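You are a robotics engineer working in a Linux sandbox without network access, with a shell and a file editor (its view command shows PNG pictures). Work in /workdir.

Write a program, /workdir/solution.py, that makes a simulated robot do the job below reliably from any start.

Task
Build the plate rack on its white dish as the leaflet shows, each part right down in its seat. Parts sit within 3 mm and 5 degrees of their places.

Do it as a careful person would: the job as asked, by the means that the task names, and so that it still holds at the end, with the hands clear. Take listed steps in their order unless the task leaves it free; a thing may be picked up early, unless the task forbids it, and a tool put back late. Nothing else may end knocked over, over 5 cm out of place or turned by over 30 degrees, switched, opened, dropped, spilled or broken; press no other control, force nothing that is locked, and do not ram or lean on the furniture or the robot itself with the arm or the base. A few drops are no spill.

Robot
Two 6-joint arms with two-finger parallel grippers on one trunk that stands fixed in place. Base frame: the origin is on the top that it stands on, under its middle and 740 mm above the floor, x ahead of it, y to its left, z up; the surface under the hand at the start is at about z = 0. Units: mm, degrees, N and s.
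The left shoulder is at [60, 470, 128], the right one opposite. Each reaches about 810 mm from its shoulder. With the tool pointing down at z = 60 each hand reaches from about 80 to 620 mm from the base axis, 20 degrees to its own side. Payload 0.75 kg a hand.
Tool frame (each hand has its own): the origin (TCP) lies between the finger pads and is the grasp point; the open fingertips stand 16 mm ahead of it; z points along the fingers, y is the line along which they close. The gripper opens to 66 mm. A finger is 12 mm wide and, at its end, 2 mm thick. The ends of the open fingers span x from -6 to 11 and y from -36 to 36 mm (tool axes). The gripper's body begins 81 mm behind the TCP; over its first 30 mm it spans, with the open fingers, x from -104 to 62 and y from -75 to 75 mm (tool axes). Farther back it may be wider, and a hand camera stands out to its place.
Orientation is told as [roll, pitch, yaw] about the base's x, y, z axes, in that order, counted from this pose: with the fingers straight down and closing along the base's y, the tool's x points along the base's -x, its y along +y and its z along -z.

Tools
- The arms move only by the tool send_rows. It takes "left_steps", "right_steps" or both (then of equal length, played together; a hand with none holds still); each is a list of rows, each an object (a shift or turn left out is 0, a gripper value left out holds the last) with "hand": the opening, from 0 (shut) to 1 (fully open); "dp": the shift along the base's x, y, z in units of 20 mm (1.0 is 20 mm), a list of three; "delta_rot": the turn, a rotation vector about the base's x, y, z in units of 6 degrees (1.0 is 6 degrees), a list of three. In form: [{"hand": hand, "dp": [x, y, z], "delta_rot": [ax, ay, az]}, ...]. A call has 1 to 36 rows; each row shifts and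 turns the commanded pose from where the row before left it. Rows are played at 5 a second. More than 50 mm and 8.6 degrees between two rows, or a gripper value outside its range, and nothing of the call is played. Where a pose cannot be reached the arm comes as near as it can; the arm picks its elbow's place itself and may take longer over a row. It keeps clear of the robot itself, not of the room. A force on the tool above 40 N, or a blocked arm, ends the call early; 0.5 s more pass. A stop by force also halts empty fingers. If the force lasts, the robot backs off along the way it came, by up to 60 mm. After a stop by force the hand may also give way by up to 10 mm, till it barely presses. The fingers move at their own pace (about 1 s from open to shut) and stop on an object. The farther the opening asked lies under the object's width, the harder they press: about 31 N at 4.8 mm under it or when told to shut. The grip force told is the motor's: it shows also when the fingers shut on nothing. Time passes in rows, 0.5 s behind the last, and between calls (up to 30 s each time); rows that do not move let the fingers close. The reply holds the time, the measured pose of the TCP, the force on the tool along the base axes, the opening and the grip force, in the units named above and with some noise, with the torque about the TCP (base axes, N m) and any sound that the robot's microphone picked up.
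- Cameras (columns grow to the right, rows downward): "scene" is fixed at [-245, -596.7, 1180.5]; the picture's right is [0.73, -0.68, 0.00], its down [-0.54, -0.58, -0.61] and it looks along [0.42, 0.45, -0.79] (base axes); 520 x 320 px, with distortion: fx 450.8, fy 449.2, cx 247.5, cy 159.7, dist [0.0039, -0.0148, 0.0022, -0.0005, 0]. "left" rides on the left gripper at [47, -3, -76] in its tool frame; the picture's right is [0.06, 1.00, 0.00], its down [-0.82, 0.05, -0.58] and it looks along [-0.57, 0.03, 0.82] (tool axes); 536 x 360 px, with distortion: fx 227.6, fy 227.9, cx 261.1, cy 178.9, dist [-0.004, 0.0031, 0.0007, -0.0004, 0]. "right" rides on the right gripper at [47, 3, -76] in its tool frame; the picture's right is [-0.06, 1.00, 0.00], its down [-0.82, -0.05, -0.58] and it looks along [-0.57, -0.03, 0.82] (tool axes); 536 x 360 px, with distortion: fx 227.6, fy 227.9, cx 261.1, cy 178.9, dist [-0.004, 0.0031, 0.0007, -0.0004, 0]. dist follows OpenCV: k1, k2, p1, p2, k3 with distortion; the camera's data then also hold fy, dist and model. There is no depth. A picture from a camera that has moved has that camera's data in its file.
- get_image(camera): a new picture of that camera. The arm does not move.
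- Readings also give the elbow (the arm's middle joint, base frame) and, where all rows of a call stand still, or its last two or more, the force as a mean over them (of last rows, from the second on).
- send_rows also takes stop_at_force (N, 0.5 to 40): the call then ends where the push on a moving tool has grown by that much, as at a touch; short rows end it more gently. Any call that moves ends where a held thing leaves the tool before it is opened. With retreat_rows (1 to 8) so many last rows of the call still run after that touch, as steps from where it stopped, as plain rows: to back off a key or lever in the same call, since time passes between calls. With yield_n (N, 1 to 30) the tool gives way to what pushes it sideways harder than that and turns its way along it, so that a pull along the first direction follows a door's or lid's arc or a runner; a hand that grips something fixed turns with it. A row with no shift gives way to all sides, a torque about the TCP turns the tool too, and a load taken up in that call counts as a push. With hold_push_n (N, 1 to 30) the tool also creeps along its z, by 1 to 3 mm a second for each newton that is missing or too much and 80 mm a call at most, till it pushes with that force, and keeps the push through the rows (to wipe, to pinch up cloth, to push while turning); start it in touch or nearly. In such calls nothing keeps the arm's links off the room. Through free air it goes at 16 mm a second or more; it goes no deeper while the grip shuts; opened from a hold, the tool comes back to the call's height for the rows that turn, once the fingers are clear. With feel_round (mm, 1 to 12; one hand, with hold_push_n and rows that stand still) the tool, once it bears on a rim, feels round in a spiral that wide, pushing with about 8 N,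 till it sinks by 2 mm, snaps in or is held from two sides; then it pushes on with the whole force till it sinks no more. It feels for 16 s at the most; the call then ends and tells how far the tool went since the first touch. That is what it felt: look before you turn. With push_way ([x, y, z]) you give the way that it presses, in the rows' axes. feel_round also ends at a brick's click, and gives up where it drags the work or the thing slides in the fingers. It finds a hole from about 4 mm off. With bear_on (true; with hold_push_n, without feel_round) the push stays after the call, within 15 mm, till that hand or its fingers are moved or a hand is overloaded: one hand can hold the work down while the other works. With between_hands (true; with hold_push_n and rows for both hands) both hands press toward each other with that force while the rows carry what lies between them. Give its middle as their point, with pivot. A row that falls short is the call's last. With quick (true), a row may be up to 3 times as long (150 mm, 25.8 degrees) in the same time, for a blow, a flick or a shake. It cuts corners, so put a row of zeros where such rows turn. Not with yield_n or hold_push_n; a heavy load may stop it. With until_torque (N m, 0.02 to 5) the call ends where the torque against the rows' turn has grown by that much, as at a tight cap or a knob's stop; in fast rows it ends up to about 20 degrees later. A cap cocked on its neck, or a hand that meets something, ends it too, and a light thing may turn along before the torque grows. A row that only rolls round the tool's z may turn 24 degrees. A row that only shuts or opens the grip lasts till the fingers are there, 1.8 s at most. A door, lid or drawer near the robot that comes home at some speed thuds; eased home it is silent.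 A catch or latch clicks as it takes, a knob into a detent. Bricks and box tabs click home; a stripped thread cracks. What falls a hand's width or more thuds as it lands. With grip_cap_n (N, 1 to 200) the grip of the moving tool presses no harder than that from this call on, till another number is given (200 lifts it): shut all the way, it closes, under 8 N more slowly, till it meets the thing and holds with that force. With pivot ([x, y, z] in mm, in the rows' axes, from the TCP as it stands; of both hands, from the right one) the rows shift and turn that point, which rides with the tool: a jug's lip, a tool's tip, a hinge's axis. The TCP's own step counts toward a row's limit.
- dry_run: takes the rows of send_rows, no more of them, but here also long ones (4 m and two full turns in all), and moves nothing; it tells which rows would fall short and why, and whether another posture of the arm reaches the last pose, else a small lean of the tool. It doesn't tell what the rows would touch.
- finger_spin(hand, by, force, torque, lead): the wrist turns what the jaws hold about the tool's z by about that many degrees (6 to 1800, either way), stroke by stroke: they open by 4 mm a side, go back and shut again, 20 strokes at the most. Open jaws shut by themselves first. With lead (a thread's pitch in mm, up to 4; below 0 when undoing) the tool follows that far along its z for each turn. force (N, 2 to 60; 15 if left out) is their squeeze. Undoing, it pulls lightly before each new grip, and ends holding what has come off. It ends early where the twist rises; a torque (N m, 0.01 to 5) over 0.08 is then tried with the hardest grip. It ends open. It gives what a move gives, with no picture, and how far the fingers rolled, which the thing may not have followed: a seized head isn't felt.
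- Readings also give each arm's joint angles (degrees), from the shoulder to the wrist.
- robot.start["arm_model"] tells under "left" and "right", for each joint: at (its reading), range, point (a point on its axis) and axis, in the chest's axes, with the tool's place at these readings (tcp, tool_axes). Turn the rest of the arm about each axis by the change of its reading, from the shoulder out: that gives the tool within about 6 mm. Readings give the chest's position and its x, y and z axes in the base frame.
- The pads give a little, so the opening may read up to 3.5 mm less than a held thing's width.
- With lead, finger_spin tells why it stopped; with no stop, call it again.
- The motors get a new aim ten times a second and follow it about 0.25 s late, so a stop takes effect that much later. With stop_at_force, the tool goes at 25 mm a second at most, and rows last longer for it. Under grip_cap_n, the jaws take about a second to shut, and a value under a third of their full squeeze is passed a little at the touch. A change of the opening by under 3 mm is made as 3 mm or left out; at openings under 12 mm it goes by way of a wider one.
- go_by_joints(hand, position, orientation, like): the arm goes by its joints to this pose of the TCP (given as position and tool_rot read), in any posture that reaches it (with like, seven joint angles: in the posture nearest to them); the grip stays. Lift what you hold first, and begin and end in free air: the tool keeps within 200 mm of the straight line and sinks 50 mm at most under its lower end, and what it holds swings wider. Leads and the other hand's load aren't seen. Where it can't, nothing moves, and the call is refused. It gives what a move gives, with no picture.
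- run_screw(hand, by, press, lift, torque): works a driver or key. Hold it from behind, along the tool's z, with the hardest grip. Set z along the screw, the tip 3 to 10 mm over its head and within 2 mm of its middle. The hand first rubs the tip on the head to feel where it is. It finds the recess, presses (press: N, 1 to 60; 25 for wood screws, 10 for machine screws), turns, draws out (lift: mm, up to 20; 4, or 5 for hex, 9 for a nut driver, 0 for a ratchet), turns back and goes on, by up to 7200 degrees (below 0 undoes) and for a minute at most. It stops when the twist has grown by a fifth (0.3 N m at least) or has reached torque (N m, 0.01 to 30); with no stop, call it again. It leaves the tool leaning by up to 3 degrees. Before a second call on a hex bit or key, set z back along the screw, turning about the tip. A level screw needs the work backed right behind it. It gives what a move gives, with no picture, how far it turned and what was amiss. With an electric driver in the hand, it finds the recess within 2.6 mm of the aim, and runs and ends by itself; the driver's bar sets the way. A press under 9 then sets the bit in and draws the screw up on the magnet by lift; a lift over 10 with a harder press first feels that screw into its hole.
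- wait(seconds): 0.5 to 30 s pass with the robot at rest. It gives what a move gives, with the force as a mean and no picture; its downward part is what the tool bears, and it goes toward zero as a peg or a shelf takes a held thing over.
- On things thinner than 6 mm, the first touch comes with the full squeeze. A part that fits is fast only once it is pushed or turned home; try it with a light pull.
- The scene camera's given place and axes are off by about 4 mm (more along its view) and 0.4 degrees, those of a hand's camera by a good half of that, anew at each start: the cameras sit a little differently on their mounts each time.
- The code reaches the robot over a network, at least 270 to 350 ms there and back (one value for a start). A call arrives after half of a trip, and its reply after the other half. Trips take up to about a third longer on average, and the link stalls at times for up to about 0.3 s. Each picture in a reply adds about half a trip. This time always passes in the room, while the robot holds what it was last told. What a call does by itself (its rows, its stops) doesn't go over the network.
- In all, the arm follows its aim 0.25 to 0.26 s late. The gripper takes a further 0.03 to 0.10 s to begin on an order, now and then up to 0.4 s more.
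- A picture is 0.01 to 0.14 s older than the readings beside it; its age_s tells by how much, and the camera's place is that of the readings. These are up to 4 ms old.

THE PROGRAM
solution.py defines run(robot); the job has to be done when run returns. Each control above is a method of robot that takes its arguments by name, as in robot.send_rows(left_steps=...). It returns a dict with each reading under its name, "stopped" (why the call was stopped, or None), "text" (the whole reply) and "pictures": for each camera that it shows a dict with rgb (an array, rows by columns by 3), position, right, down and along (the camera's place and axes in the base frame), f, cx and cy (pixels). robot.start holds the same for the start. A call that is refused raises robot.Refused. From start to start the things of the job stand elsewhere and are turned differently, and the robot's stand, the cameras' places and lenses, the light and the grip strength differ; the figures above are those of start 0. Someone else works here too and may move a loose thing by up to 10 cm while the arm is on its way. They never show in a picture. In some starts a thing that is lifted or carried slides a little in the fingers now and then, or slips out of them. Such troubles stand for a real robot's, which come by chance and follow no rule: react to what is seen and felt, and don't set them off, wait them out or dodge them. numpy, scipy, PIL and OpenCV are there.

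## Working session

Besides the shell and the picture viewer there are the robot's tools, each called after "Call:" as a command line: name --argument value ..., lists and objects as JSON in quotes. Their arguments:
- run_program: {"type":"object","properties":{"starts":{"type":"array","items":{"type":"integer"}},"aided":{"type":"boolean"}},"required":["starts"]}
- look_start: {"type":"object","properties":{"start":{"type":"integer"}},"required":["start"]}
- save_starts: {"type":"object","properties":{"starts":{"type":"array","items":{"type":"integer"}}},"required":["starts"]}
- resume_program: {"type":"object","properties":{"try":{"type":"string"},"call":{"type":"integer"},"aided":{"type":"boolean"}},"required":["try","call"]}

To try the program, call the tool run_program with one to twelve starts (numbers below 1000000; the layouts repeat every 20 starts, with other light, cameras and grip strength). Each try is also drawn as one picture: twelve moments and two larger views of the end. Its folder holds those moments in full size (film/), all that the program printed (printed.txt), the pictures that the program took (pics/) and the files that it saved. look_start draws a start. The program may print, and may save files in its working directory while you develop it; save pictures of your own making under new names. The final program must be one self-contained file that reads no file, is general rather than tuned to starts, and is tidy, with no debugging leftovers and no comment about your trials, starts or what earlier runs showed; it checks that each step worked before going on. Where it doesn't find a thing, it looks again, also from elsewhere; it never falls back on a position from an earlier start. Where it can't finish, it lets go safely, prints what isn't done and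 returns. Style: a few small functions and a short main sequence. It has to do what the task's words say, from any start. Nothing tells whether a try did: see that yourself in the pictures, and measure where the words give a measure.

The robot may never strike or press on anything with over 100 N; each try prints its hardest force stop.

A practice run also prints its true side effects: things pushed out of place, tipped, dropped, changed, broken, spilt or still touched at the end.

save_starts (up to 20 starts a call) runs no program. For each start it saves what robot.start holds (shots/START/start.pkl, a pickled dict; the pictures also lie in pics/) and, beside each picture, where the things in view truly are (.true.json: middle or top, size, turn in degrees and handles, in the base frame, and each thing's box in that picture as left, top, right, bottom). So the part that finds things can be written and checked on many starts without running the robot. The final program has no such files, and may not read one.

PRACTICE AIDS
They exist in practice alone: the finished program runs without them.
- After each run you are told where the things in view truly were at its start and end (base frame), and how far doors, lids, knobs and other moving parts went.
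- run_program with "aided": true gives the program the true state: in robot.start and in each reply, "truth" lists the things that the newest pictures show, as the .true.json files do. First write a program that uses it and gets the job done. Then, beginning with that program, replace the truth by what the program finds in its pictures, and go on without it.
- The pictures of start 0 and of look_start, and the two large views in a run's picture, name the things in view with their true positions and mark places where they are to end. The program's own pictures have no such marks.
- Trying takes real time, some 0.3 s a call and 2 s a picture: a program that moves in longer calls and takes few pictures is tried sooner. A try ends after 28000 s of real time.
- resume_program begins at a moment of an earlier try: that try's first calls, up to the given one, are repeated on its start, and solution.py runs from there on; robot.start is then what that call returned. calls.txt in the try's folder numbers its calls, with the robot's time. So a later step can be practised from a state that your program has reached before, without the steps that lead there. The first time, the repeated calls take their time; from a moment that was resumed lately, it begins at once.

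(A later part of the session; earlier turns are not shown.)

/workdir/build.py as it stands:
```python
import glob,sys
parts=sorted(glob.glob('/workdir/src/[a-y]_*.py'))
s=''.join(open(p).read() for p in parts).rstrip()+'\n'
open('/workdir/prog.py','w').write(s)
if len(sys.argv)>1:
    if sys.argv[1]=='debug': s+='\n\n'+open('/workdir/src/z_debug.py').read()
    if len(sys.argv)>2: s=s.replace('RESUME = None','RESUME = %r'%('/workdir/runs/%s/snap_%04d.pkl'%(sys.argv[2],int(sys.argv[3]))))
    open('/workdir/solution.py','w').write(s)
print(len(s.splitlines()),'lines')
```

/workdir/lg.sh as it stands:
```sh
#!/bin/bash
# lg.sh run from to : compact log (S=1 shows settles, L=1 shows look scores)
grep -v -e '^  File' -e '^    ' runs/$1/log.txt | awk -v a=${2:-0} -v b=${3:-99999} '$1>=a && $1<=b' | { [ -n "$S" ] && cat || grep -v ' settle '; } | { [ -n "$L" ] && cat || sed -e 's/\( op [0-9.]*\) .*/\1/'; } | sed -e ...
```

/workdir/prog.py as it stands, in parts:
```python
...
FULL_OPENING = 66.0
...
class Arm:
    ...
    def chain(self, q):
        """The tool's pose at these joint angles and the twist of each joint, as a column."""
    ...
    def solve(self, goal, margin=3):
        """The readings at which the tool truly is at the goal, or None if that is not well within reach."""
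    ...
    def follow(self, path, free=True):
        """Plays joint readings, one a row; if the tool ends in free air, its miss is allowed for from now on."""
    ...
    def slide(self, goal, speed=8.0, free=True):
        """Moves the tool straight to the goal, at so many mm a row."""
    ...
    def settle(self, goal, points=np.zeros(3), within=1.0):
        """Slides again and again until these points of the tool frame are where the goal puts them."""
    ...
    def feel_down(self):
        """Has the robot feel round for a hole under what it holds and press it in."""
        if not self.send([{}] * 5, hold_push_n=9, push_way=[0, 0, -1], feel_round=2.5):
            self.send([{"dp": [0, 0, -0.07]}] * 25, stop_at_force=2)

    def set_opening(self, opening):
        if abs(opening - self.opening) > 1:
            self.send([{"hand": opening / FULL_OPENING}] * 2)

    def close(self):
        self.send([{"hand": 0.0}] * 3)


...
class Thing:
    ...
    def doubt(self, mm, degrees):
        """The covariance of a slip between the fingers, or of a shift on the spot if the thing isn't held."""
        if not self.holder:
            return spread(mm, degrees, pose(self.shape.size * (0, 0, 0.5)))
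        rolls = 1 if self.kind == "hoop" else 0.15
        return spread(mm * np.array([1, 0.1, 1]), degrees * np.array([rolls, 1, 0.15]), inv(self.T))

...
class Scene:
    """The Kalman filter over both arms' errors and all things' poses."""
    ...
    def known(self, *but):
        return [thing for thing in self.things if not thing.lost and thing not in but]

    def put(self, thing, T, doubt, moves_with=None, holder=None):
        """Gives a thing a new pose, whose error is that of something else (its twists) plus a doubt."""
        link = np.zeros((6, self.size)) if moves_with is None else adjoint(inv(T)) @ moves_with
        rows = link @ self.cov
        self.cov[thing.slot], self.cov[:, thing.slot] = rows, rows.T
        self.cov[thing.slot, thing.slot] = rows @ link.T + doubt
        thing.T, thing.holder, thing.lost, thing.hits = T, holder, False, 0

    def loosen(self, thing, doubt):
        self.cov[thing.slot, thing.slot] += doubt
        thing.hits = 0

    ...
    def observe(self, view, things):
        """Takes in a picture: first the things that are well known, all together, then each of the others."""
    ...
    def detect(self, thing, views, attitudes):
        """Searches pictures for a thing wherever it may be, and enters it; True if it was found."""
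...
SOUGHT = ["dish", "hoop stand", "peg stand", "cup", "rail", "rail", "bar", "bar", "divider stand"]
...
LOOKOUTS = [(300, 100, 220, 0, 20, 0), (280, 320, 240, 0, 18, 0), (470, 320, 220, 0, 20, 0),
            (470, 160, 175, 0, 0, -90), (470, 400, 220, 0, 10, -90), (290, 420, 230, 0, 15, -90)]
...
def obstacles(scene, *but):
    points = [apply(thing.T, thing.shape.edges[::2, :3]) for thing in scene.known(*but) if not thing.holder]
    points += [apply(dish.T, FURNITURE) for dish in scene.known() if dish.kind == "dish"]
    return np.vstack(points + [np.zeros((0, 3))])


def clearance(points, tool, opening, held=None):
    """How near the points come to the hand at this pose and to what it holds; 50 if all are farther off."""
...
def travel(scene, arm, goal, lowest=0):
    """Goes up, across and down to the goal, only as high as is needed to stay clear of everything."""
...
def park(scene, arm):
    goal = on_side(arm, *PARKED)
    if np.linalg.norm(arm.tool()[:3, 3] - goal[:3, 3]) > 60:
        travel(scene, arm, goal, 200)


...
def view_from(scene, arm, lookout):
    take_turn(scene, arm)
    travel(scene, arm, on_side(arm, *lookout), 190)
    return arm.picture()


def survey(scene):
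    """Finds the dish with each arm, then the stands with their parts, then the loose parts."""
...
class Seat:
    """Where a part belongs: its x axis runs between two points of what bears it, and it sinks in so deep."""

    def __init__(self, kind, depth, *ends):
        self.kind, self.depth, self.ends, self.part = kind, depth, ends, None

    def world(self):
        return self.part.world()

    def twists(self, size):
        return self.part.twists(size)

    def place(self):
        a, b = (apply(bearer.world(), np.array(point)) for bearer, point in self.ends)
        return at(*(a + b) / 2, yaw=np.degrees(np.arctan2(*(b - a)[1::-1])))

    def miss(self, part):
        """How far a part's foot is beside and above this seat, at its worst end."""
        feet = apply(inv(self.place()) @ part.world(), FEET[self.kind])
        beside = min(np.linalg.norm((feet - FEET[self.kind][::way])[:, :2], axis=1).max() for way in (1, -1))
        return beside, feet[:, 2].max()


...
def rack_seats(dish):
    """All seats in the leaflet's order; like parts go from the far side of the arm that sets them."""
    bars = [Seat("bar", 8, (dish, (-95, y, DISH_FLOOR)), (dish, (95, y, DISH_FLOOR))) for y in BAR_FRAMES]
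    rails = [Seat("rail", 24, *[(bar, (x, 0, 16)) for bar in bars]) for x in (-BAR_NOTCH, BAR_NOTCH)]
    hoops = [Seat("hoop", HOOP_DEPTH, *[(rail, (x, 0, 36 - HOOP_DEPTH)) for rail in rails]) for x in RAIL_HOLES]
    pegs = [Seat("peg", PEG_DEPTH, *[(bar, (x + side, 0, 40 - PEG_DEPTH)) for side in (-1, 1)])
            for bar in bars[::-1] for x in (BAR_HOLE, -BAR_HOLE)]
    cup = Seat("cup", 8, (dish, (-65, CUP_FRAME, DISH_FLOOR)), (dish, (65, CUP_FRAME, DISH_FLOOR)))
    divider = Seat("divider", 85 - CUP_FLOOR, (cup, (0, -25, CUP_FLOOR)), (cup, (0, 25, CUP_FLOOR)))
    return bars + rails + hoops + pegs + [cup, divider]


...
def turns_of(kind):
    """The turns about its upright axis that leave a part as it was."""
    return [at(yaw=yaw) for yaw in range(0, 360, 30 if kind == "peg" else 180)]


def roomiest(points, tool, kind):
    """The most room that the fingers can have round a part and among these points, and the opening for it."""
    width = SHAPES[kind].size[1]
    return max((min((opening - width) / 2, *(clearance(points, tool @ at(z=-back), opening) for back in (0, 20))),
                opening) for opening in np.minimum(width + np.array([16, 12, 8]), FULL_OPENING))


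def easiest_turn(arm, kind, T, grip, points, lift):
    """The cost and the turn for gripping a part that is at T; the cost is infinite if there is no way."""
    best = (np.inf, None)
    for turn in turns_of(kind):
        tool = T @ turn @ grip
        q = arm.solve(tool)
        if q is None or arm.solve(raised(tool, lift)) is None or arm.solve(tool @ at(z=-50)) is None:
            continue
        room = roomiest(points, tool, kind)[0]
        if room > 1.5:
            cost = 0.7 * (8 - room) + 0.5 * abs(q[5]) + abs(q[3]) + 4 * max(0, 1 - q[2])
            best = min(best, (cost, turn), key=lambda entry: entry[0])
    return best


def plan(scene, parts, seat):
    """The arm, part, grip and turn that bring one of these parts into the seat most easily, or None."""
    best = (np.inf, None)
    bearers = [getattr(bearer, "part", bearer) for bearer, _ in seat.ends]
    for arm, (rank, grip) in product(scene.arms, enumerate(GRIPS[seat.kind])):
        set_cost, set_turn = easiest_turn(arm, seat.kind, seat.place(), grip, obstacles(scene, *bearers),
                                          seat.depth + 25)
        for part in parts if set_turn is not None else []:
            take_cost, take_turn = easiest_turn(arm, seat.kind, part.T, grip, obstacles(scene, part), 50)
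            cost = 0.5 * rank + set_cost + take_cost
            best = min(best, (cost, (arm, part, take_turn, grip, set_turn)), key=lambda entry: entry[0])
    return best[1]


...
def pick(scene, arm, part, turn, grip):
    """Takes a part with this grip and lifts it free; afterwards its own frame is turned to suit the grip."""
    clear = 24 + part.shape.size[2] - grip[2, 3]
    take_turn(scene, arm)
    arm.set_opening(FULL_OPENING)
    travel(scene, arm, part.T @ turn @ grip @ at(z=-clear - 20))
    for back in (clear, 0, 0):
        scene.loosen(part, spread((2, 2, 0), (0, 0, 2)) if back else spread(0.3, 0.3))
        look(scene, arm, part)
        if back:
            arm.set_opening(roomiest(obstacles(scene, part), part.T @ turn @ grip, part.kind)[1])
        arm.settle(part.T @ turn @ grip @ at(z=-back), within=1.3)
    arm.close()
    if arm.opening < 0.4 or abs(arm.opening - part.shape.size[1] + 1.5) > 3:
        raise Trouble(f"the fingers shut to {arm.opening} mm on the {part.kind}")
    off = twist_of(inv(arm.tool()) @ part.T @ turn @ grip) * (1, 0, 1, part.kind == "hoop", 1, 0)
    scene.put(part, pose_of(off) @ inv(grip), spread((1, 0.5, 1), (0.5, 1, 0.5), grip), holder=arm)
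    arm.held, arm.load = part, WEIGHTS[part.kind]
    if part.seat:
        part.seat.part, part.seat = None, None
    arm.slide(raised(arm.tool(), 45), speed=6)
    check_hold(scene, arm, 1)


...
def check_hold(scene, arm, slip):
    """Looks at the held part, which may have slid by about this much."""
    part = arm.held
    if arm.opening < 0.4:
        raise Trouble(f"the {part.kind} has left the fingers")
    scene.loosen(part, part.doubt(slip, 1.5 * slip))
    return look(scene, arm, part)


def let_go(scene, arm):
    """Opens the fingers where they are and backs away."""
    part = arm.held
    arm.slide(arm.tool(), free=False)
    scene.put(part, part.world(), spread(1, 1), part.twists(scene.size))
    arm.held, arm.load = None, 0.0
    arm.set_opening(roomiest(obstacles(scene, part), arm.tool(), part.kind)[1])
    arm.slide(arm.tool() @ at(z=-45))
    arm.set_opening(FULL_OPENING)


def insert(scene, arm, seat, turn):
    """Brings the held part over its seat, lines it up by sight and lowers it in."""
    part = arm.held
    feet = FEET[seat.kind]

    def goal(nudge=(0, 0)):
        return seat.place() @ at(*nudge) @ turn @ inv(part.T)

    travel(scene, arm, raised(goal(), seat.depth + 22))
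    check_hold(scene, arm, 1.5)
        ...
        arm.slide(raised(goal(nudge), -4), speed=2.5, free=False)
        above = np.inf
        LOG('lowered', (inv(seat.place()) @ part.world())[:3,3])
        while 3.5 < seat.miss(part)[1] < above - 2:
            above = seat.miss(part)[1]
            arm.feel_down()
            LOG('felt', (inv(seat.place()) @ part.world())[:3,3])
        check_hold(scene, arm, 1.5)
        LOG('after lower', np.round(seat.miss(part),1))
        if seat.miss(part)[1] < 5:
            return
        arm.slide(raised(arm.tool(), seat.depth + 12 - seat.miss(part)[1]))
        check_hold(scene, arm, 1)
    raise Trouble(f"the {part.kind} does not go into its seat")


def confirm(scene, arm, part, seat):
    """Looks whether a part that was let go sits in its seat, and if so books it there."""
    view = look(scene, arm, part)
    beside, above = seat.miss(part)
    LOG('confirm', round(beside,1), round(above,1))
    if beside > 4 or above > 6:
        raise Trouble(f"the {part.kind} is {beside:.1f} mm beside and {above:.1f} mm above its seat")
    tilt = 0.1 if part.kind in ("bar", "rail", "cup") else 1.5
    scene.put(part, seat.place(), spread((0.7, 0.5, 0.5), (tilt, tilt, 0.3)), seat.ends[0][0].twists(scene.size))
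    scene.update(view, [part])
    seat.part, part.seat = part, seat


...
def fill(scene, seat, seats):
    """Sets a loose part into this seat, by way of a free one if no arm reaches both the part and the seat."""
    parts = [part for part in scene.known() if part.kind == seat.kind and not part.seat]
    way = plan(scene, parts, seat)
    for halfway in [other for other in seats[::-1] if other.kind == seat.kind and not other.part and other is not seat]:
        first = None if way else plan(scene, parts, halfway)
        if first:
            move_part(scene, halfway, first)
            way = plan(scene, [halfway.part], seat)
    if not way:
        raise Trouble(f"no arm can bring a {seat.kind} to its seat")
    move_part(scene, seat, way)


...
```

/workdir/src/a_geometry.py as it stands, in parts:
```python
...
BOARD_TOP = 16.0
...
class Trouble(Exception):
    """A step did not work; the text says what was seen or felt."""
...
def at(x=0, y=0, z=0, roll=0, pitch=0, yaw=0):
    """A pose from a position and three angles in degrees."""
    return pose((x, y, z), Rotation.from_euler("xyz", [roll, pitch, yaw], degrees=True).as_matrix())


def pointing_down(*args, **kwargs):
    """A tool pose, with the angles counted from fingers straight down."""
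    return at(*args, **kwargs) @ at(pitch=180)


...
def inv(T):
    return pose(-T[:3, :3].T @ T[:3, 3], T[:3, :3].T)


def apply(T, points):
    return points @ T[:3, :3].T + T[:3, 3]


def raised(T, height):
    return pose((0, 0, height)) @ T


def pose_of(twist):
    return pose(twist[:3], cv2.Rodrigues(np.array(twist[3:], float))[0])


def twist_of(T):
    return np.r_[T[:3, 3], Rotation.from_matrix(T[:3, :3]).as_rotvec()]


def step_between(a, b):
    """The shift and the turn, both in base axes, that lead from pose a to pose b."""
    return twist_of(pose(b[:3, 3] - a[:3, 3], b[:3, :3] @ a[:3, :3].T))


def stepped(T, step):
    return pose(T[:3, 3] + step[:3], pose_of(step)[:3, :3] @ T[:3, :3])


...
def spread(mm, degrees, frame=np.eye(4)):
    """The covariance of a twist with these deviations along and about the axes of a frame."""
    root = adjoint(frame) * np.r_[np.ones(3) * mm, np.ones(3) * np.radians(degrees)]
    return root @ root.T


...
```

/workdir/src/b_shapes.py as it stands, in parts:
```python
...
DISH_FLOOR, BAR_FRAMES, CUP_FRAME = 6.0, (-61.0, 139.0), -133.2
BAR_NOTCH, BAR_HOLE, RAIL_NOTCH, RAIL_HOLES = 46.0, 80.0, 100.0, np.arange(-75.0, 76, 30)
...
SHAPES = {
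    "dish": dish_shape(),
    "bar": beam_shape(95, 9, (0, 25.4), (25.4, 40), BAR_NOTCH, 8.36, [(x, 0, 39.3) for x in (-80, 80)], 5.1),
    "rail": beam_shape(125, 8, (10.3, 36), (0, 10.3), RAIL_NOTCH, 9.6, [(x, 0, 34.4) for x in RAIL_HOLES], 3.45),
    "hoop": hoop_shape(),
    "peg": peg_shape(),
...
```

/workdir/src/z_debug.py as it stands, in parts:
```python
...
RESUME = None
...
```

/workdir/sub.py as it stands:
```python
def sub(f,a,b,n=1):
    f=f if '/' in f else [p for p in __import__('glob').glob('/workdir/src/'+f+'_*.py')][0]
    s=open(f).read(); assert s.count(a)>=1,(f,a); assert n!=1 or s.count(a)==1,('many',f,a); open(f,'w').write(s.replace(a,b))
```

```bash
cd /workdir; cat > src/g_skills.py <<'E'
# ---------------------------------------------------------------- seats and grips

class Seat:
    """Where a part belongs: its x axis runs between two points of what bears it, and it sinks in so deep."""

    def __init__(self, kind, depth, *ends):
        self.kind, self.depth, self.ends, self.part = kind, depth, ends, None

    def world(self):
        return self.part.world()

    def twists(self, size):
        return self.part.twists(size)

    def place(self):
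        a, b = (apply(bearer.world(), np.array(point)) for bearer, point in self.ends)
        return at(*(a + b) / 2, yaw=np.degrees(np.arctan2(*(b - a)[1::-1])))

    def miss(self, part):
        """How far a part's feet and middle are beside and above their places in this seat, at the most."""
        points = np.vstack([FEET[self.kind], part.shape.size * (0, 0, 0.5)])
        offsets = [apply(part.world() @ turn, points) - apply(self.place(), points) for turn in turns_of(self.kind)]
        return min((np.linalg.norm(offset[:, :2], axis=1).max(), offset[:, 2].max()) for offset in offsets)


FEET = {kind: np.array([(-x, 0, 0), (x, 0, 0)], float)
        for kind, x in dict(bar=95, rail=100, hoop=46, peg=0, cup=65, divider=24.5).items()}
WEIGHTS = dict(bar=0.08, rail=0.09, hoop=0.06, peg=0.01, cup=0.08, divider=0.02)
SLENDER = ("hoop", "peg", "divider")


def rack_seats(dish):
    """All seats in the leaflet's order; like parts go from the far side of the arm that sets them."""
    bars = [Seat("bar", 8, (dish, (-95, y, DISH_FLOOR)), (dish, (95, y, DISH_FLOOR))) for y in BAR_FRAMES]
    rails = [Seat("rail", 24, *[(bar, (x, 0, 16)) for bar in bars]) for x in (-BAR_NOTCH, BAR_NOTCH)]
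    hoops = [Seat("hoop", 20.5, *[(rail, (x, 0, 15.5)) for rail in rails]) for x in RAIL_HOLES]
    pegs = [Seat("peg", 20, *[(bar, (x + side, 0, 20)) for side in (-1, 1)])
            for bar in bars[::-1] for x in (BAR_HOLE, -BAR_HOLE)]
    cup = Seat("cup", 8, (dish, (-65, CUP_FRAME, DISH_FLOOR)), (dish, (65, CUP_FRAME, DISH_FLOOR)))
    divider = Seat("divider", 81.5, (cup, (0, -25, 3.5)), (cup, (0, 25, 3.5)))
    return bars + rails + hoops + pegs + [cup, divider]


GRIPS = {
    "bar": [pointing_down(x, 0, 34, pitch=lean) for x in (0, -20, 20) for lean in (-10, -20, -30)],
    "rail": [pointing_down(x, 0, 28, pitch=lean) for x, lean in ((0, -20), (0, -30), (-25, -20), (-25, -30), (0, -40))],
    "hoop": [pointing_down(0, 0, 96, roll=roll) @ at(z=-9) for roll in (-25, 25)],
    "peg": [pointing_down(0, 0, 96, pitch=lean) for lean in (-10, 0, -20)],
    "cup": [pointing_down(0, 0, 76, pitch=lean) for lean in (0, -15, 15)],
    "divider": [pointing_down(0, 0, 98, pitch=lean) for lean in (0, -15)],
}


def turns_of(kind):
    """The turns about its upright axis that leave a part as it was."""
    return [at(yaw=yaw) for yaw in range(0, 360, 45 if kind == "peg" else 180)]


def roomiest(points, tool, kind):
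    """The most room that the fingers can have round a part and among these points, and the opening for it."""
    width = SHAPES[kind].size[1]
    return max((min((opening - width) / 2, *(clearance(points, tool @ at(z=-back), opening) for back in (0, 20))),
                opening) for opening in np.minimum(width + np.array([16, 12, 8]), FULL_OPENING))


def easiest_turn(arm, kind, T, grip, points, lift):
    """The cost and the turn for gripping a part that is at T; the cost is infinite if there is no way."""
    best = (np.inf, None)
    for turn in turns_of(kind):
        tool = T @ turn @ grip
        q = arm.solve(tool)
        if q is None or arm.solve(raised(tool, lift)) is None or arm.solve(tool @ at(z=-50)) is None:
            continue
        room = roomiest(points, tool, kind)[0]
        if room > 1.5:
            cost = 0.7 * (8 - room) + 0.5 * abs(q[5]) + abs(q[3]) + 4 * max(0, 1 - q[2])
            best = min(best, (cost, turn), key=lambda entry: entry[0])
    return best


def plan(scene, parts, seat):
    """The arm, part, grip and turn that bring one of these parts into the seat most easily, or None."""
    best = (np.inf, None)
    bearers = [getattr(bearer, "part", bearer) for bearer, _ in seat.ends]
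    for arm, (rank, grip) in product(scene.arms, enumerate(GRIPS[seat.kind])):
        set_cost, set_turn = easiest_turn(arm, seat.kind, seat.place(), grip, obstacles(scene, *bearers, *parts),
                                          seat.depth + 25)
        for part in parts if 0.5 * rank + set_cost < best[0] else []:
            take_cost, take_turn = easiest_turn(arm, seat.kind, part.T, grip, obstacles(scene, part), 50)
            cost = 0.5 * rank + set_cost + take_cost
            best = min(best, (cost, (arm, part, take_turn, grip, set_turn)), key=lambda entry: entry[0])
    return best[1]


# ---------------------------------------------------------------- taking and setting parts

def pick(scene, arm, part, turn, grip):
    """Takes a part with this grip and lifts it free; afterwards its own frame is turned to suit the grip."""
    clear = 24 + part.shape.size[2] - grip[2, 3]
    take_turn(scene, arm)
    arm.set_opening(FULL_OPENING)
    travel(scene, arm, part.T @ turn @ grip @ at(z=-clear - 20))
    for back in (clear, 0, 0):
        scene.loosen(part, spread((2, 2, 0), (0, 0, 2)) if back else spread(0.3, 0.3))
        look(scene, arm, part)
        if back:
            arm.set_opening(roomiest(obstacles(scene, part), part.T @ turn @ grip, part.kind)[1])
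        arm.settle(part.T @ turn @ grip @ at(z=-back), within=1.3)
    arm.close()
    if arm.opening < 0.4 or abs(arm.opening - part.shape.size[1] + 1.5) > 3:
        raise Trouble(f"the fingers shut to {arm.opening} mm on the {part.kind}")
    off = twist_of(inv(arm.tool()) @ part.T @ turn @ grip) * (1, 0, 1, part.kind == "hoop", 1, 0)
    scene.put(part, pose_of(off) @ inv(grip), spread((1, 0.5, 1), (0.5, 1, 0.5), grip), holder=arm)
    arm.held, arm.load = part, WEIGHTS[part.kind]
    if part.seat:
        part.seat.part, part.seat = None, None
    arm.slide(raised(arm.tool(), 45), speed=6)
    check_hold(scene, arm, 1)


def check_hold(scene, arm, slip):
    """Looks at the held part, which may have slid by about this much."""
    part = arm.held
    if arm.opening < 0.4:
        raise Trouble(f"the {part.kind} has left the fingers")
    scene.loosen(part, part.doubt(slip, 1.5 * slip))
    return look(scene, arm, part)


def let_go(scene, arm):
    """Opens the fingers where they are and backs away."""
    part = arm.held
    scene.put(part, part.world(), spread(1, 1), part.twists(scene.size))
    arm.held, arm.load = None, 0.0
    arm.set_opening(roomiest(obstacles(scene, part), arm.tool(), part.kind)[1])
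    arm.slide(arm.tool() @ at(z=-45))
    arm.set_opening(FULL_OPENING)


def lower(arm, goal):
    """Lowers the tool till it is at the goal or sinks no more."""
    for _ in range(4):
        before = arm.tool()[2, 3]
        arm.slide(goal, speed=2.5)
        if arm.tool()[2, 3] - goal[2, 3] < 1.2 or before - arm.tool()[2, 3] < 0.8:
            return


def insert(scene, arm, seat, turn):
    """Brings the held part over its seat, lines it up by sight and lowers it in."""
    part, feet = arm.held, FEET[seat.kind]

    def goal(height, nudge=(0, 0)):
        return raised(at(*nudge) @ seat.place() @ turn @ inv(part.T), height)

    travel(scene, arm, goal(seat.depth + 22))
    check_hold(scene, arm, 1.5)
    for nudge in [(0, 0), (0, 0), (0, 1.2), (0, -1.2), (1.2, 0), (-1.2, 0)]:
        for height in (seat.depth + 12, seat.depth + 5):
            arm.settle(goal(height, nudge), apply(part.T, feet))
            check_hold(scene, arm, 0.2)
        arm.settle(goal(height, nudge), apply(part.T, feet))
        if part.kind in SLENDER:
            arm.slide(goal(seat.depth - 11, nudge), speed=2.5)
            check_hold(scene, arm, 0.5)
            LOG('entered', (inv(seat.place()) @ part.world())[:3,3], seat.depth)
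        if part.kind not in SLENDER or seat.miss(part)[1] < seat.depth - 4:
            lower(arm, goal(0 if part.kind in SLENDER else -2))
            LOG('lowered', (inv(seat.place()) @ part.world())[:3,3])
            above = np.inf
            while part.kind not in SLENDER and 3.5 < seat.miss(part)[1] < above - 2:
                above = seat.miss(part)[1]
                arm.feel_down()
                LOG('felt', (inv(seat.place()) @ part.world())[:3,3])
            check_hold(scene, arm, 1)
            LOG('after lower', np.round(seat.miss(part),1))
            if seat.miss(part)[1] < 5:
                arm.settle(goal(arm.tool()[2, 3] - goal(0)[2, 3]), within=1.0 if part.kind == "hoop" else 2.5)
                return
        arm.slide(raised(arm.tool(), seat.depth + 12 - seat.miss(part)[1]))
        check_hold(scene, arm, 1)
    raise Trouble(f"the {part.kind} does not go into its seat")


def confirm(scene, arm, part, seat):
    """Looks whether a part that was let go sits in its seat, and if so books it there."""
    tilt = (2, 1, 0.3) if part.kind in SLENDER else 0.3
    scene.put(part, seat.place(), spread((0.7, 0.5, 1), tilt), seat.ends[0][0].twists(scene.size))
    look(scene, arm, part)
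    beside, above = seat.miss(part)
    LOG('confirm', round(beside,1), round(above,1))
    if beside > 3 or above > 3:
        raise Trouble(f"the {part.kind} is {beside:.1f} mm beside and {above:.1f} mm above its seat")
    seat.part, part.seat = part, seat


def move_part(scene, seat, way):
    arm, part, take_turn, grip, set_turn = way
    pick(scene, arm, part, take_turn, grip)
    insert(scene, arm, seat, set_turn)
    let_go(scene, arm)
    confirm(scene, arm, part, seat)


def fill(scene, seat, seats):
    """Sets a loose part into this seat, by way of a free one if no arm reaches both the part and the seat."""
    parts = [part for part in scene.known() if part.kind == seat.kind and not part.seat]
    parts = [part for part in parts if seat.miss(part)[0] < 15] or parts
    way = plan(scene, parts, seat)
    for halfway in [other for other in seats[::-1] if other.kind == seat.kind and not other.part and other is not seat]:
        first = None if way else plan(scene, parts, halfway)
        if first:
            move_part(scene, halfway, first)
            way = plan(scene, [halfway.part], seat)
    if not way:
        raise Trouble(f"no arm can bring a {seat.kind} to its seat")
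    move_part(scene, seat, way)


def LOG(*a):
    pass


def build(scene, seats):
    for seat in seats:
        for attempt in range(3):
            try:
                if not seat.part:
                    fill(scene, seat, seats)
            except Trouble as trouble:
                print(seats.index(seat), trouble)
                for arm in scene.arms:
                    if arm.held:
                        return
                search(scene)
        if not seat.part:
            return
    for arm in scene.arms:
        park(scene, arm)


def run(robot):
    scene = Scene(robot, SOUGHT + ["hoop"] * 6 + ["peg"] * 4 + ["divider"])
    survey(scene)
    build(scene, rack_seats(scene.things[0]))
E
python - <<'E'
from sub import sub
sub('d','''    def follow(self, path, free=True):
        """Plays joint readings, one a row; if the tool ends in free air, its miss is allowed for from now on."""''','''    def follow(self, path):
        """Plays joint readings, one a row; a share of what the tool misses the last by is allowed for from now on."""''')
sub('d','''        if free:
            self.command = stepped(self.command, 0.6 * step_between(self.chain(path[-1])[0], self.chain(self.q)[0]))
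''','''        miss = step_between(self.chain(path[-1])[0], self.chain(self.q)[0])
        self.command = stepped(self.command, 0.6 * miss / max(1, np.linalg.norm(miss[:3]) / 5))
''')
sub('d','speed=8.0, free=True):','speed=8.0):')
sub('d','self.follow(path, free)','self.follow(path)')
sub('f','''                raise Trouble(f"the {thing.kind} is not seen where it should be")
''','''                thing.lost = not thing.holder
                raise Trouble(f"the {thing.kind} is not seen where it should be")
''')
sub('f','''def look(scene''','''def search(scene):
    """Looks all round again for parts that are lost."""
    lost = [thing for thing in scene.things if thing.lost]
    if lost:
        views = [view_from(scene, arm, lookout) for arm in scene.arms for lookout in LOOKOUTS]
        for view in views:
            scene.observe(view, scene.known())
        for thing in lost:
            scene.detect(thing, views, [at(z=BOARD_TOP)])


def look(scene''')
sub('f','''        room = min(clearance(points, arm.tool(q), arm.opening, arm.held) for q in [up] + across)''','''        room = min(clearance(points, arm.tool(q), arm.opening, arm.held) for q in across)''')
sub('z','''    try:
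        if RESUME:''','''    try:
        if RESUME:''')
sub('z',"""            if name == 'get_image': s.truth = out.get('truth')""","""            if name == 'get_image':
                s.truth = out.get('truth')""")
E
export OMP_NUM_THREADS=1; python build.py debug
```

```text
1332 lines
```

Call:
run_program --starts '[1,2,3,4,5,6,8,9]' --aided true

```text
start 1: the program ran to its end; ended at 881 s after 392 calls; force stops 0; side effects: none; picture: runs/016_start1/film.png
truly, at the start (base frame, mm): cross bar middle [402.0, 363.0, 36.0], turned -89.0 degrees; cross bar middle [476.0, 314.0, 36.0], turned -90.0 degrees; long rail middle [446.0, -1.0, 34.0], turned -90.0 degrees; long rail middle [492.0, -1.0, 34.0], turned -90.0 degrees; plate hoop middle [291.0, 404.0, 69.0], turned -90.0 degrees; plate hoop middle [291.0, 368.0, 69.0], turned -90.0 degrees; plate hoop middle [291.0, 332.0, 69.0], turned -90.0 degrees; plate hoop middle [291.0, 296.0, 69.0], turned -90.0 degrees; plate hoop middle [291.0, 260.0, 69.0], turned -90.0 degrees; plate hoop middle [291.0, 224.0, 69.0], turned -90.0 degrees; glass peg middle [451.0, -239.0, 75.0], turned -90.0 degrees; glass peg middle [451.0, -287.0, 75.0], turned -90.0 degrees; glass peg middle [451.0, -335.0, 75.0], turned -90.0 degrees; glass peg middle [451.0, -383.0, 75.0], turned -90.0 degrees; cutlery cup middle [254.0, -263.0, 59.0], turned -131.0 degrees; cup divider middle [299.0, -366.0, 66.0], turned -90.0 degrees
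truly, at the end (base frame, mm): cross bar middle [306.0, 140.0, 42.0], turned 0.0 degrees; cross bar middle [306.0, -60.0, 42.0], turned 0.0 degrees; long rail middle [261.0, 39.0, 56.0], turned -90.0 degrees; long rail middle [351.0, 40.0, 56.0], turned -90.0 degrees; plate hoop middle [303.0, 105.0, 77.0], turned 159.0 degrees; plate hoop middle [306.0, 54.0, 103.0], turned -90.0 degrees; plate hoop middle [306.0, -5.0, 103.0], turned -89.0 degrees; plate hoop middle [305.0, -35.0, 103.0], turned -89.0 degrees; plate hoop middle [305.0, 25.0, 103.0], turned -89.0 degrees; plate hoop middle [291.0, 224.0, 69.0], turned -90.0 degrees; glass peg middle [451.0, -239.0, 75.0], turned -90.0 degrees; glass peg middle [451.0, -335.0, 75.0], turned -90.0 degrees; glass peg middle [451.0, -383.0, 75.0], turned -90.0 degrees; cutlery cup middle [254.0, -263.0, 59.0], turned -131.0 degrees; cup divider middle [299.0, -366.0, 66.0], turned -90.0 degrees; coupling nut middle [251.0, -694.0, 31.0], turned -90.0 degrees
8 the hoop is not seen where it should be
8 the hoop is not seen where it should be
8 no arm can bring a hoop to its seat
calls 392 clock 880.7 cpu 187

start 2: the program ran to its end; ended at 1106 s after 536 calls; force stops 0; side effects: none; picture: runs/016_start2/film.png
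truly, at the start (base frame, mm): cross bar middle [421.0, 314.0, 36.0], turned -90.0 degrees; cross bar middle [476.0, 314.0, 36.0], turned -90.0 degrees; long rail middle [446.0, -1.0, 34.0], turned -90.0 degrees; long rail middle [492.0, -1.0, 34.0], turned -90.0 degrees; plate hoop middle [291.0, 404.0, 69.0], turned -90.0 degrees; plate hoop middle [291.0, 368.0, 69.0], turned -90.0 degrees; plate hoop middle [291.0, 332.0, 69.0], turned -90.0 degrees; plate hoop middle [291.0, 296.0, 69.0], turned -90.0 degrees; plate hoop middle [291.0, 260.0, 69.0], turned -90.0 degrees; plate hoop middle [291.0, 224.0, 69.0], turned -90.0 degrees; glass peg middle [451.0, -239.0, 75.0], turned -90.0 degrees; glass peg middle [451.0, -287.0, 75.0], turned -90.0 degrees; glass peg middle [451.0, -335.0, 75.0], turned -90.0 degrees; glass peg middle [451.0, -383.0, 75.0], turned -90.0 degrees; cutlery cup middle [357.0, -390.0, 59.0], turned -2.0 degrees; cup divider middle [299.0, -366.0, 66.0], turned -90.0 degrees
truly, at the end (base frame, mm): cross bar middle [306.0, 139.0, 42.0], turned 0.0 degrees; cross bar middle [306.0, -61.0, 42.0], turned 0.0 degrees; long rail middle [261.0, 40.0, 56.0], turned -90.0 degrees; long rail middle [351.0, 39.0, 56.0], turned -90.0 degrees; plate hoop middle [305.0, 84.0, 103.0], turned -90.0 degrees; plate hoop middle [305.0, 24.0, 103.0], turned -90.0 degrees; plate hoop middle [305.0, -36.0, 103.0], turned -90.0 degrees; plate hoop middle [305.0, -5.0, 103.0], turned -90.0 degrees; plate hoop middle [305.0, 55.0, 103.0], turned -90.0 degrees; plate hoop middle [305.0, 112.0, 103.0], turned -90.0 degrees; glass peg middle [386.0, 139.0, 97.0], turned -1.0 degrees; glass peg middle [226.0, -61.0, 97.0], turned -45.0 degrees; glass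 peg middle [385.0, -61.0, 97.0], turned -45.0 degrees; glass peg middle [226.0, 139.0, 97.0], turned 44.0 degrees; cutlery cup middle [306.0, -133.0, 65.0], turned -90.0 degrees; coupling nut middle [251.0, -694.0, 31.0], turned -90.0 degrees
calls 536 clock 1106.2 cpu 196

start 3: the program ran to its end; ended at 175 s after 64 calls; force stops 0; side effects: pr bearer0 is still touched; picture: runs/016_start3/film.png
truly, at the start (base frame, mm): cross bar middle [421.0, 314.0, 36.0], turned -90.0 degrees; cross bar middle [476.0, 314.0, 36.0], turned -90.0 degrees; long rail middle [446.0, -1.0, 34.0], turned -90.0 degrees; long rail middle [492.0, -1.0, 34.0], turned -90.0 degrees; plate hoop middle [291.0, 404.0, 69.0], turned -90.0 degrees; plate hoop middle [291.0, 368.0, 69.0], turned -90.0 degrees; plate hoop middle [291.0, 332.0, 69.0], turned -90.0 degrees; plate hoop middle [291.0, 296.0, 69.0], turned -90.0 degrees; plate hoop middle [291.0, 260.0, 69.0], turned -90.0 degrees; plate hoop middle [291.0, 224.0, 69.0], turned -90.0 degrees; glass peg middle [451.0, -239.0, 75.0], turned -90.0 degrees; glass peg middle [451.0, -287.0, 75.0], turned -90.0 degrees; glass peg middle [451.0, -335.0, 75.0], turned -90.0 degrees; glass peg middle [451.0, -383.0, 75.0], turned -90.0 degrees; cutlery cup middle [259.0, -250.0, 59.0], turned 112.0 degrees; cup divider middle [299.0, -366.0, 66.0], turned -90.0 degrees
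truly, at the end (base frame, mm): cross bar middle [420.0, 314.0, 62.0], turned -90.0 degrees; cross bar middle [306.0, -61.0, 42.0], turned 0.0 degrees; long rail middle [446.0, -1.0, 34.0], turned -90.0 degrees; long rail middle [492.0, -1.0, 34.0], turned -90.0 degrees; plate hoop middle [291.0, 404.0, 69.0], turned -90.0 degrees; plate hoop middle [291.0, 368.0, 69.0], turned -90.0 degrees; plate hoop middle [291.0, 332.0, 69.0], turned -90.0 degrees; plate hoop middle [291.0, 296.0, 69.0], turned -90.0 degrees; plate hoop middle [291.0, 260.0, 69.0], turned -90.0 degrees; plate hoop middle [291.0, 224.0, 69.0], turned -90.0 degrees; glass peg middle [451.0, -239.0, 75.0], turned -90.0 degrees; glass peg middle [451.0, -287.0, 75.0], turned -90.0 degrees; glass peg middle [451.0, -335.0, 75.0], turned -90.0 degrees; glass peg middle [451.0, -383.0, 75.0], turned -90.0 degrees; cutlery cup middle [259.0, -250.0, 59.0], turned 112.0 degrees; cup divider middle [299.0, -366.0, 66.0], turned -90.0 degrees
1 the bar is not seen where it should be
calls 64 clock 174.7 cpu 105

start 4: the program ran to its end; ended at 1207 s after 579 calls; force stops 0; side effects: none; picture: runs/016_start4/film.png
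truly, at the start (base frame, mm): cross bar middle [399.0, 292.0, 36.0], turned 81.0 degrees; cross bar middle [492.0, 407.0, 36.0], turned -78.0 degrees; long rail middle [446.0, -1.0, 34.0], turned -90.0 degrees; long rail middle [492.0, -1.0, 34.0], turned -90.0 degrees; plate hoop middle [291.0, 404.0, 69.0], turned -90.0 degrees; plate hoop middle [291.0, 368.0, 69.0], turned -90.0 degrees; plate hoop middle [291.0, 332.0, 69.0], turned -90.0 degrees; plate hoop middle [291.0, 296.0, 69.0], turned -90.0 degrees; plate hoop middle [291.0, 260.0, 69.0], turned -90.0 degrees; plate hoop middle [291.0, 224.0, 69.0], turned -90.0 degrees; glass peg middle [451.0, -239.0, 75.0], turned -90.0 degrees; glass peg middle [451.0, -287.0, 75.0], turned -90.0 degrees; glass peg middle [451.0, -335.0, 75.0], turned -90.0 degrees; glass peg middle [451.0, -383.0, 75.0], turned -90.0 degrees; cutlery cup middle [211.0, -357.0, 59.0], turned -101.0 degrees; cup divider middle [299.0, -366.0, 66.0], turned -90.0 degrees
truly, at the end (base frame, mm): cross bar middle [306.0, 140.0, 42.0], turned 180.0 degrees; cross bar middle [306.0, -60.0, 42.0], turned 0.0 degrees; long rail middle [261.0, 40.0, 56.0], turned -90.0 degrees; long rail middle [351.0, 40.0, 56.0], turned -90.0 degrees; plate hoop middle [306.0, 115.0, 103.0], turned -90.0 degrees; plate hoop middle [306.0, 55.0, 103.0], turned -90.0 degrees; plate hoop middle [306.0, -32.0, 103.0], turned -90.0 degrees; plate hoop middle [306.0, -5.0, 103.0], turned -90.0 degrees; plate hoop middle [306.0, 25.0, 103.0], turned -89.0 degrees; plate hoop middle [305.0, 85.0, 103.0], turned -90.0 degrees; glass peg middle [226.0, -60.0, 97.0], turned -88.0 degrees; glass peg middle [386.0, -60.0, 97.0], turned -90.0 degrees; glass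 peg middle [226.0, 140.0, 97.0], turned -4.0 degrees; glass peg middle [385.0, 140.0, 97.0], turned 7.0 degrees; cutlery cup middle [306.0, -132.0, 65.0], turned -90.0 degrees; cup divider middle [306.0, -132.0, 76.0], turned -90.0 degrees
5 the hoop is 3.5 mm beside and -1.0 mm above its seat
6 the hoop is 3.9 mm beside and -0.9 mm above its seat
7 the hoop is 3.7 mm beside and -1.1 mm above its seat
calls 579 clock 1206.6 cpu 208

start 5: the program ran to its end; ended at 753 s after 336 calls; force stops 0; side effects: pr peg3 is still touched; picture: runs/016_start5/film.png
truly, at the start (base frame, mm): cross bar middle [421.0, 314.0, 36.0], turned -90.0 degrees; cross bar middle [476.0, 314.0, 36.0], turned -90.0 degrees; long rail middle [446.0, -1.0, 34.0], turned -90.0 degrees; long rail middle [492.0, -1.0, 34.0], turned -90.0 degrees; plate hoop middle [291.0, 404.0, 69.0], turned -90.0 degrees; plate hoop middle [291.0, 368.0, 69.0], turned -90.0 degrees; plate hoop middle [291.0, 332.0, 69.0], turned -90.0 degrees; plate hoop middle [291.0, 296.0, 69.0], turned -90.0 degrees; plate hoop middle [291.0, 260.0, 69.0], turned -90.0 degrees; plate hoop middle [291.0, 224.0, 69.0], turned -90.0 degrees; glass peg middle [451.0, -239.0, 75.0], turned -90.0 degrees; glass peg middle [451.0, -287.0, 75.0], turned -90.0 degrees; glass peg middle [451.0, -335.0, 75.0], turned -90.0 degrees; glass peg middle [451.0, -383.0, 75.0], turned -90.0 degrees; cutlery cup middle [199.0, -277.0, 59.0], turned -141.0 degrees; cup divider middle [299.0, -366.0, 66.0], turned -90.0 degrees
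truly, at the end (base frame, mm): cross bar middle [306.0, 139.0, 42.0], turned 0.0 degrees; cross bar middle [306.0, -60.0, 42.0], turned 0.0 degrees; long rail middle [261.0, 40.0, 56.0], turned -90.0 degrees; long rail middle [351.0, 40.0, 56.0], turned -90.0 degrees; plate hoop middle [305.0, -5.0, 103.0], turned -90.0 degrees; plate hoop middle [305.0, -35.0, 103.0], turned -90.0 degrees; plate hoop middle [306.0, 115.0, 103.0], turned -90.0 degrees; glass peg middle [451.0, -239.0, 75.0], turned -90.0 degrees; glass peg middle [451.0, -287.0, 75.0], turned -90.0 degrees; glass peg middle [451.0, -335.0, 75.0], turned -90.0 degrees; glass peg middle [226.0, -60.0, 142.0], turned -72.0 degrees; cutlery cup middle [199.0, -277.0, 59.0], turned -141.0 degrees; cup divider middle [299.0, -366.0, 66.0], turned -90.0 degrees; rack dish middle [306.0, -1.0, 24.0], turned -90.0 degrees; rack parts board middle [346.0, -1.0, 24.0], turned -90.0 degrees; coupling nut middle [251.0, -694.0, 31.0], turned -90.0 degrees
10 no free way for the left arm
calls 336 clock 752.3 cpu 165

start 6: the program ran to its end; ended at 777 s after 358 calls; force stops 0; side effects: none; picture: runs/016_start6/film.png
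truly, at the start (base frame, mm): cross bar middle [397.0, 334.0, 36.0], turned 112.0 degrees; cross bar middle [476.0, 314.0, 36.0], turned -90.0 degrees; long rail middle [446.0, -1.0, 34.0], turned -90.0 degrees; long rail middle [492.0, -1.0, 34.0], turned -90.0 degrees; plate hoop middle [291.0, 404.0, 69.0], turned -90.0 degrees; plate hoop middle [291.0, 368.0, 69.0], turned -90.0 degrees; plate hoop middle [291.0, 332.0, 69.0], turned -90.0 degrees; plate hoop middle [291.0, 296.0, 69.0], turned -90.0 degrees; plate hoop middle [291.0, 260.0, 69.0], turned -90.0 degrees; plate hoop middle [291.0, 224.0, 69.0], turned -90.0 degrees; glass peg middle [451.0, -239.0, 75.0], turned -90.0 degrees; glass peg middle [451.0, -287.0, 75.0], turned -90.0 degrees; glass peg middle [451.0, -335.0, 75.0], turned -90.0 degrees; glass peg middle [451.0, -383.0, 75.0], turned -90.0 degrees; cutlery cup middle [205.0, -267.0, 59.0], turned -114.0 degrees; cup divider middle [299.0, -366.0, 66.0], turned -90.0 degrees
truly, at the end (base frame, mm): cross bar middle [307.0, 140.0, 42.0], turned 0.0 degrees; cross bar middle [306.0, -60.0, 42.0], turned 0.0 degrees; long rail middle [262.0, 40.0, 56.0], turned -90.0 degrees; long rail middle [352.0, 40.0, 56.0], turned -90.0 degrees; plate hoop middle [306.0, 55.0, 103.0], turned -89.0 degrees; plate hoop middle [306.0, -5.0, 103.0], turned -89.0 degrees; plate hoop middle [306.0, -35.0, 103.0], turned -90.0 degrees; plate hoop middle [307.0, 27.0, 103.0], turned -90.0 degrees; plate hoop middle [306.0, 85.0, 103.0], turned -89.0 degrees; plate hoop middle [307.0, 113.0, 103.0], turned -90.0 degrees; glass peg middle [451.0, -335.0, 75.0], turned -90.0 degrees; glass peg middle [451.0, -383.0, 75.0], turned -90.0 degrees; cutlery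 cup middle [205.0, -267.0, 59.0], turned -114.0 degrees; cup divider middle [299.0, -366.0, 66.0], turned -90.0 degrees; trap body middle [341.0, -759.0, 54.0], turned 90.0 degrees
9 the hoop is 3.1 mm beside and 0.0 mm above its seat
9 the hoop is not seen where it should be
9 no arm can bring a hoop to its seat
calls 358 clock 776.4 cpu 172

start 8: the program ran to its end; ended at 733 s after 330 calls; force stops 0; side effects: pr peg0 is still touched; picture: runs/016_start8/film.png
truly, at the start (base frame, mm): cross bar middle [421.0, 314.0, 36.0], turned -90.0 degrees; cross bar middle [501.0, 369.0, 36.0], turned 96.0 degrees; long rail middle [446.0, -1.0, 34.0], turned -90.0 degrees; long rail middle [492.0, -1.0, 34.0], turned -90.0 degrees; plate hoop middle [291.0, 404.0, 69.0], turned -90.0 degrees; plate hoop middle [291.0, 368.0, 69.0], turned -90.0 degrees; plate hoop middle [291.0, 332.0, 69.0], turned -90.0 degrees; plate hoop middle [291.0, 296.0, 69.0], turned -90.0 degrees; plate hoop middle [291.0, 260.0, 69.0], turned -90.0 degrees; plate hoop middle [291.0, 224.0, 69.0], turned -90.0 degrees; glass peg middle [451.0, -239.0, 75.0], turned -90.0 degrees; glass peg middle [451.0, -287.0, 75.0], turned -90.0 degrees; glass peg middle [451.0, -335.0, 75.0], turned -90.0 degrees; glass peg middle [451.0, -383.0, 75.0], turned -90.0 degrees; cutlery cup middle [211.0, -342.0, 59.0], turned -40.0 degrees; cup divider middle [299.0, -366.0, 66.0], turned -90.0 degrees
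truly, at the end (base frame, mm): cross bar middle [306.0, -60.0, 42.0], turned 0.0 degrees; cross bar middle [306.0, 140.0, 42.0], turned -180.0 degrees; long rail middle [261.0, 40.0, 56.0], turned -90.0 degrees; long rail middle [351.0, 40.0, 56.0], turned -90.0 degrees; plate hoop middle [306.0, -35.0, 103.0], turned -90.0 degrees; plate hoop middle [305.0, -5.0, 103.0], turned -89.0 degrees; plate hoop middle [306.0, 25.0, 103.0], turned -90.0 degrees; plate hoop middle [306.0, 55.0, 103.0], turned -89.0 degrees; glass peg middle [227.0, -61.0, 141.0], turned -61.0 degrees; glass peg middle [451.0, -287.0, 75.0], turned -90.0 degrees; glass peg middle [451.0, -335.0, 75.0], turned -90.0 degrees; glass peg middle [451.0, -383.0, 75.0], turned -90.0 degrees; cutlery cup middle [211.0, -342.0, 59.0], turned -40.0 degrees; cup divider middle [300.0, -366.0, 66.0], turned -90.0 degrees; rack dish middle [306.0, -1.0, 24.0], turned -90.0 degrees; rack parts board middle [346.0, -1.0, 24.0], turned -90.0 degrees
10 no free way for the left arm
calls 330 clock 732.6 cpu 164

start 9: the program ran to its end; ended at 761 s after 339 calls; force stops 0; side effects: pr peg3 is still touched; picture: runs/016_start9/film.png
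truly, at the start (base frame, mm): cross bar middle [416.0, 292.0, 36.0], turned -107.0 degrees; cross bar middle [476.0, 314.0, 36.0], turned -90.0 degrees; long rail middle [446.0, -1.0, 34.0], turned -90.0 degrees; long rail middle [492.0, -1.0, 34.0], turned -90.0 degrees; plate hoop middle [291.0, 404.0, 69.0], turned -90.0 degrees; plate hoop middle [291.0, 368.0, 69.0], turned -90.0 degrees; plate hoop middle [291.0, 332.0, 69.0], turned -90.0 degrees; plate hoop middle [291.0, 296.0, 69.0], turned -90.0 degrees; plate hoop middle [291.0, 260.0, 69.0], turned -90.0 degrees; plate hoop middle [291.0, 224.0, 69.0], turned -90.0 degrees; glass peg middle [451.0, -239.0, 75.0], turned -90.0 degrees; glass peg middle [451.0, -287.0, 75.0], turned -90.0 degrees; glass peg middle [451.0, -335.0, 75.0], turned -90.0 degrees; glass peg middle [451.0, -383.0, 75.0], turned -90.0 degrees; cutlery cup middle [211.0, -290.0, 59.0], turned 102.0 degrees; cup divider middle [299.0, -366.0, 66.0], turned -90.0 degrees
truly, at the end (base frame, mm): cross bar middle [306.0, 140.0, 42.0], turned 0.0 degrees; cross bar middle [307.0, -60.0, 42.0], turned 0.0 degrees; long rail middle [261.0, 40.0, 56.0], turned -90.0 degrees; long rail middle [351.0, 40.0, 56.0], turned -90.0 degrees; plate hoop middle [306.0, -35.0, 103.0], turned -90.0 degrees; plate hoop middle [306.0, -5.0, 103.0], turned -89.0 degrees; plate hoop middle [306.0, 115.0, 103.0], turned -89.0 degrees; glass peg middle [451.0, -239.0, 75.0], turned -90.0 degrees; glass peg middle [451.0, -287.0, 75.0], turned -90.0 degrees; glass peg middle [451.0, -335.0, 75.0], turned -90.0 degrees; glass peg middle [227.0, -61.0, 141.0], turned -44.0 degrees; cutlery cup middle [211.0, -290.0, 59.0], turned 102.0 degrees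; cup divider middle [300.0, -366.0, 66.0], turned -90.0 degrees; rack dish middle [306.0, -1.0, 24.0], turned -90.0 degrees; rack parts board middle [346.0, -1.0, 24.0], turned -90.0 degrees; coupling nut middle [251.0, -694.0, 31.0], turned -90.0 degrees
10 no free way for the left arm
calls 339 clock 760.5 cpu 162
```

```bash
cd /workdir; grep -h "!!" runs/016_start*/log.txt | cut -c1-170 | head; echo; ./lg.sh 016_start3 52 64 | cut -c1-230; echo; grep -n "fill 8\|TROUBLE" runs/016_start1/log.txt | head -4
```

```text
 131   317 !! stopped in row 5 (right hand): it sank and bears again, or is held from two sides; the commanded pose is now the measured one []

52 150 > confirm
53 150 look l [293.3 -64.2 104.6 -179 10.2 179.6] op 66.0  bar [299.9 -63.3 21.5 0.1 -0 -0.5] dish: [0.3 -61.1 5.6 0.1 -0 -0.1] true [306 -61 42] yaw 0.0 tilt 0 err [-0.2 -0.2 -0.4]
53 150 confirm 0.5 -0.4
53 150 === fill 1 bar
53 150 > pick
55 159 look l [415.3 319.4 100.5 -179.7 9.7 90 ] op 66.0  bar [418.4 311.7 15.7 0.1 0.1 -90.5] dish: [116.6 314.2 -0.2 0.2 0.1 -90.2] true [421 314 36] yaw -90.0 tilt 0 err [1.1 0.2 -0.2]
58 164 look l [416.3 316 78.7 -179.7 9.9 89.5] op 34.0  bar [418.2 311.6 15.4 0.1 0.1 -90.5] dish: [116.5 314 -0.4 0.1 0.1 -90.1] true [421 314 36] yaw -90.0 tilt 0 err [1 0 -0.4]
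60 167 look l [417.2 310.6 49.3 -179.9 10.3 89.3] op 34.0  bar [418 311.8 15.2 -0 0.1 -90.4] dish: [116.4 314.1 -0.6 0 0.1 -90.1] true [421 314 36] yaw -90.0 tilt 0 err [0.9 0 -0.6]
64 175 look l [417.4 309.8 96 179.7 9.6 89.7] op 17.0  bar held [5.4 0 33.2 180 -9.9 180 ] dish: [115.9 311.9 46.7 0.3 0.3 -89.9] true [420 314 62] yaw -90.0 tilt 0 err [1.3 -2.2 20.7]
64 175 TROUBLE in pick the bar is not seen where it should be

392: 283   601 === fill 8 hoop
400: 288   611 TROUBLE in pick the hoop is not seen where it should be
401: 313   674 === fill 8 hoop
441: 341   736 TROUBLE in confirm the hoop is not seen where it should be
```

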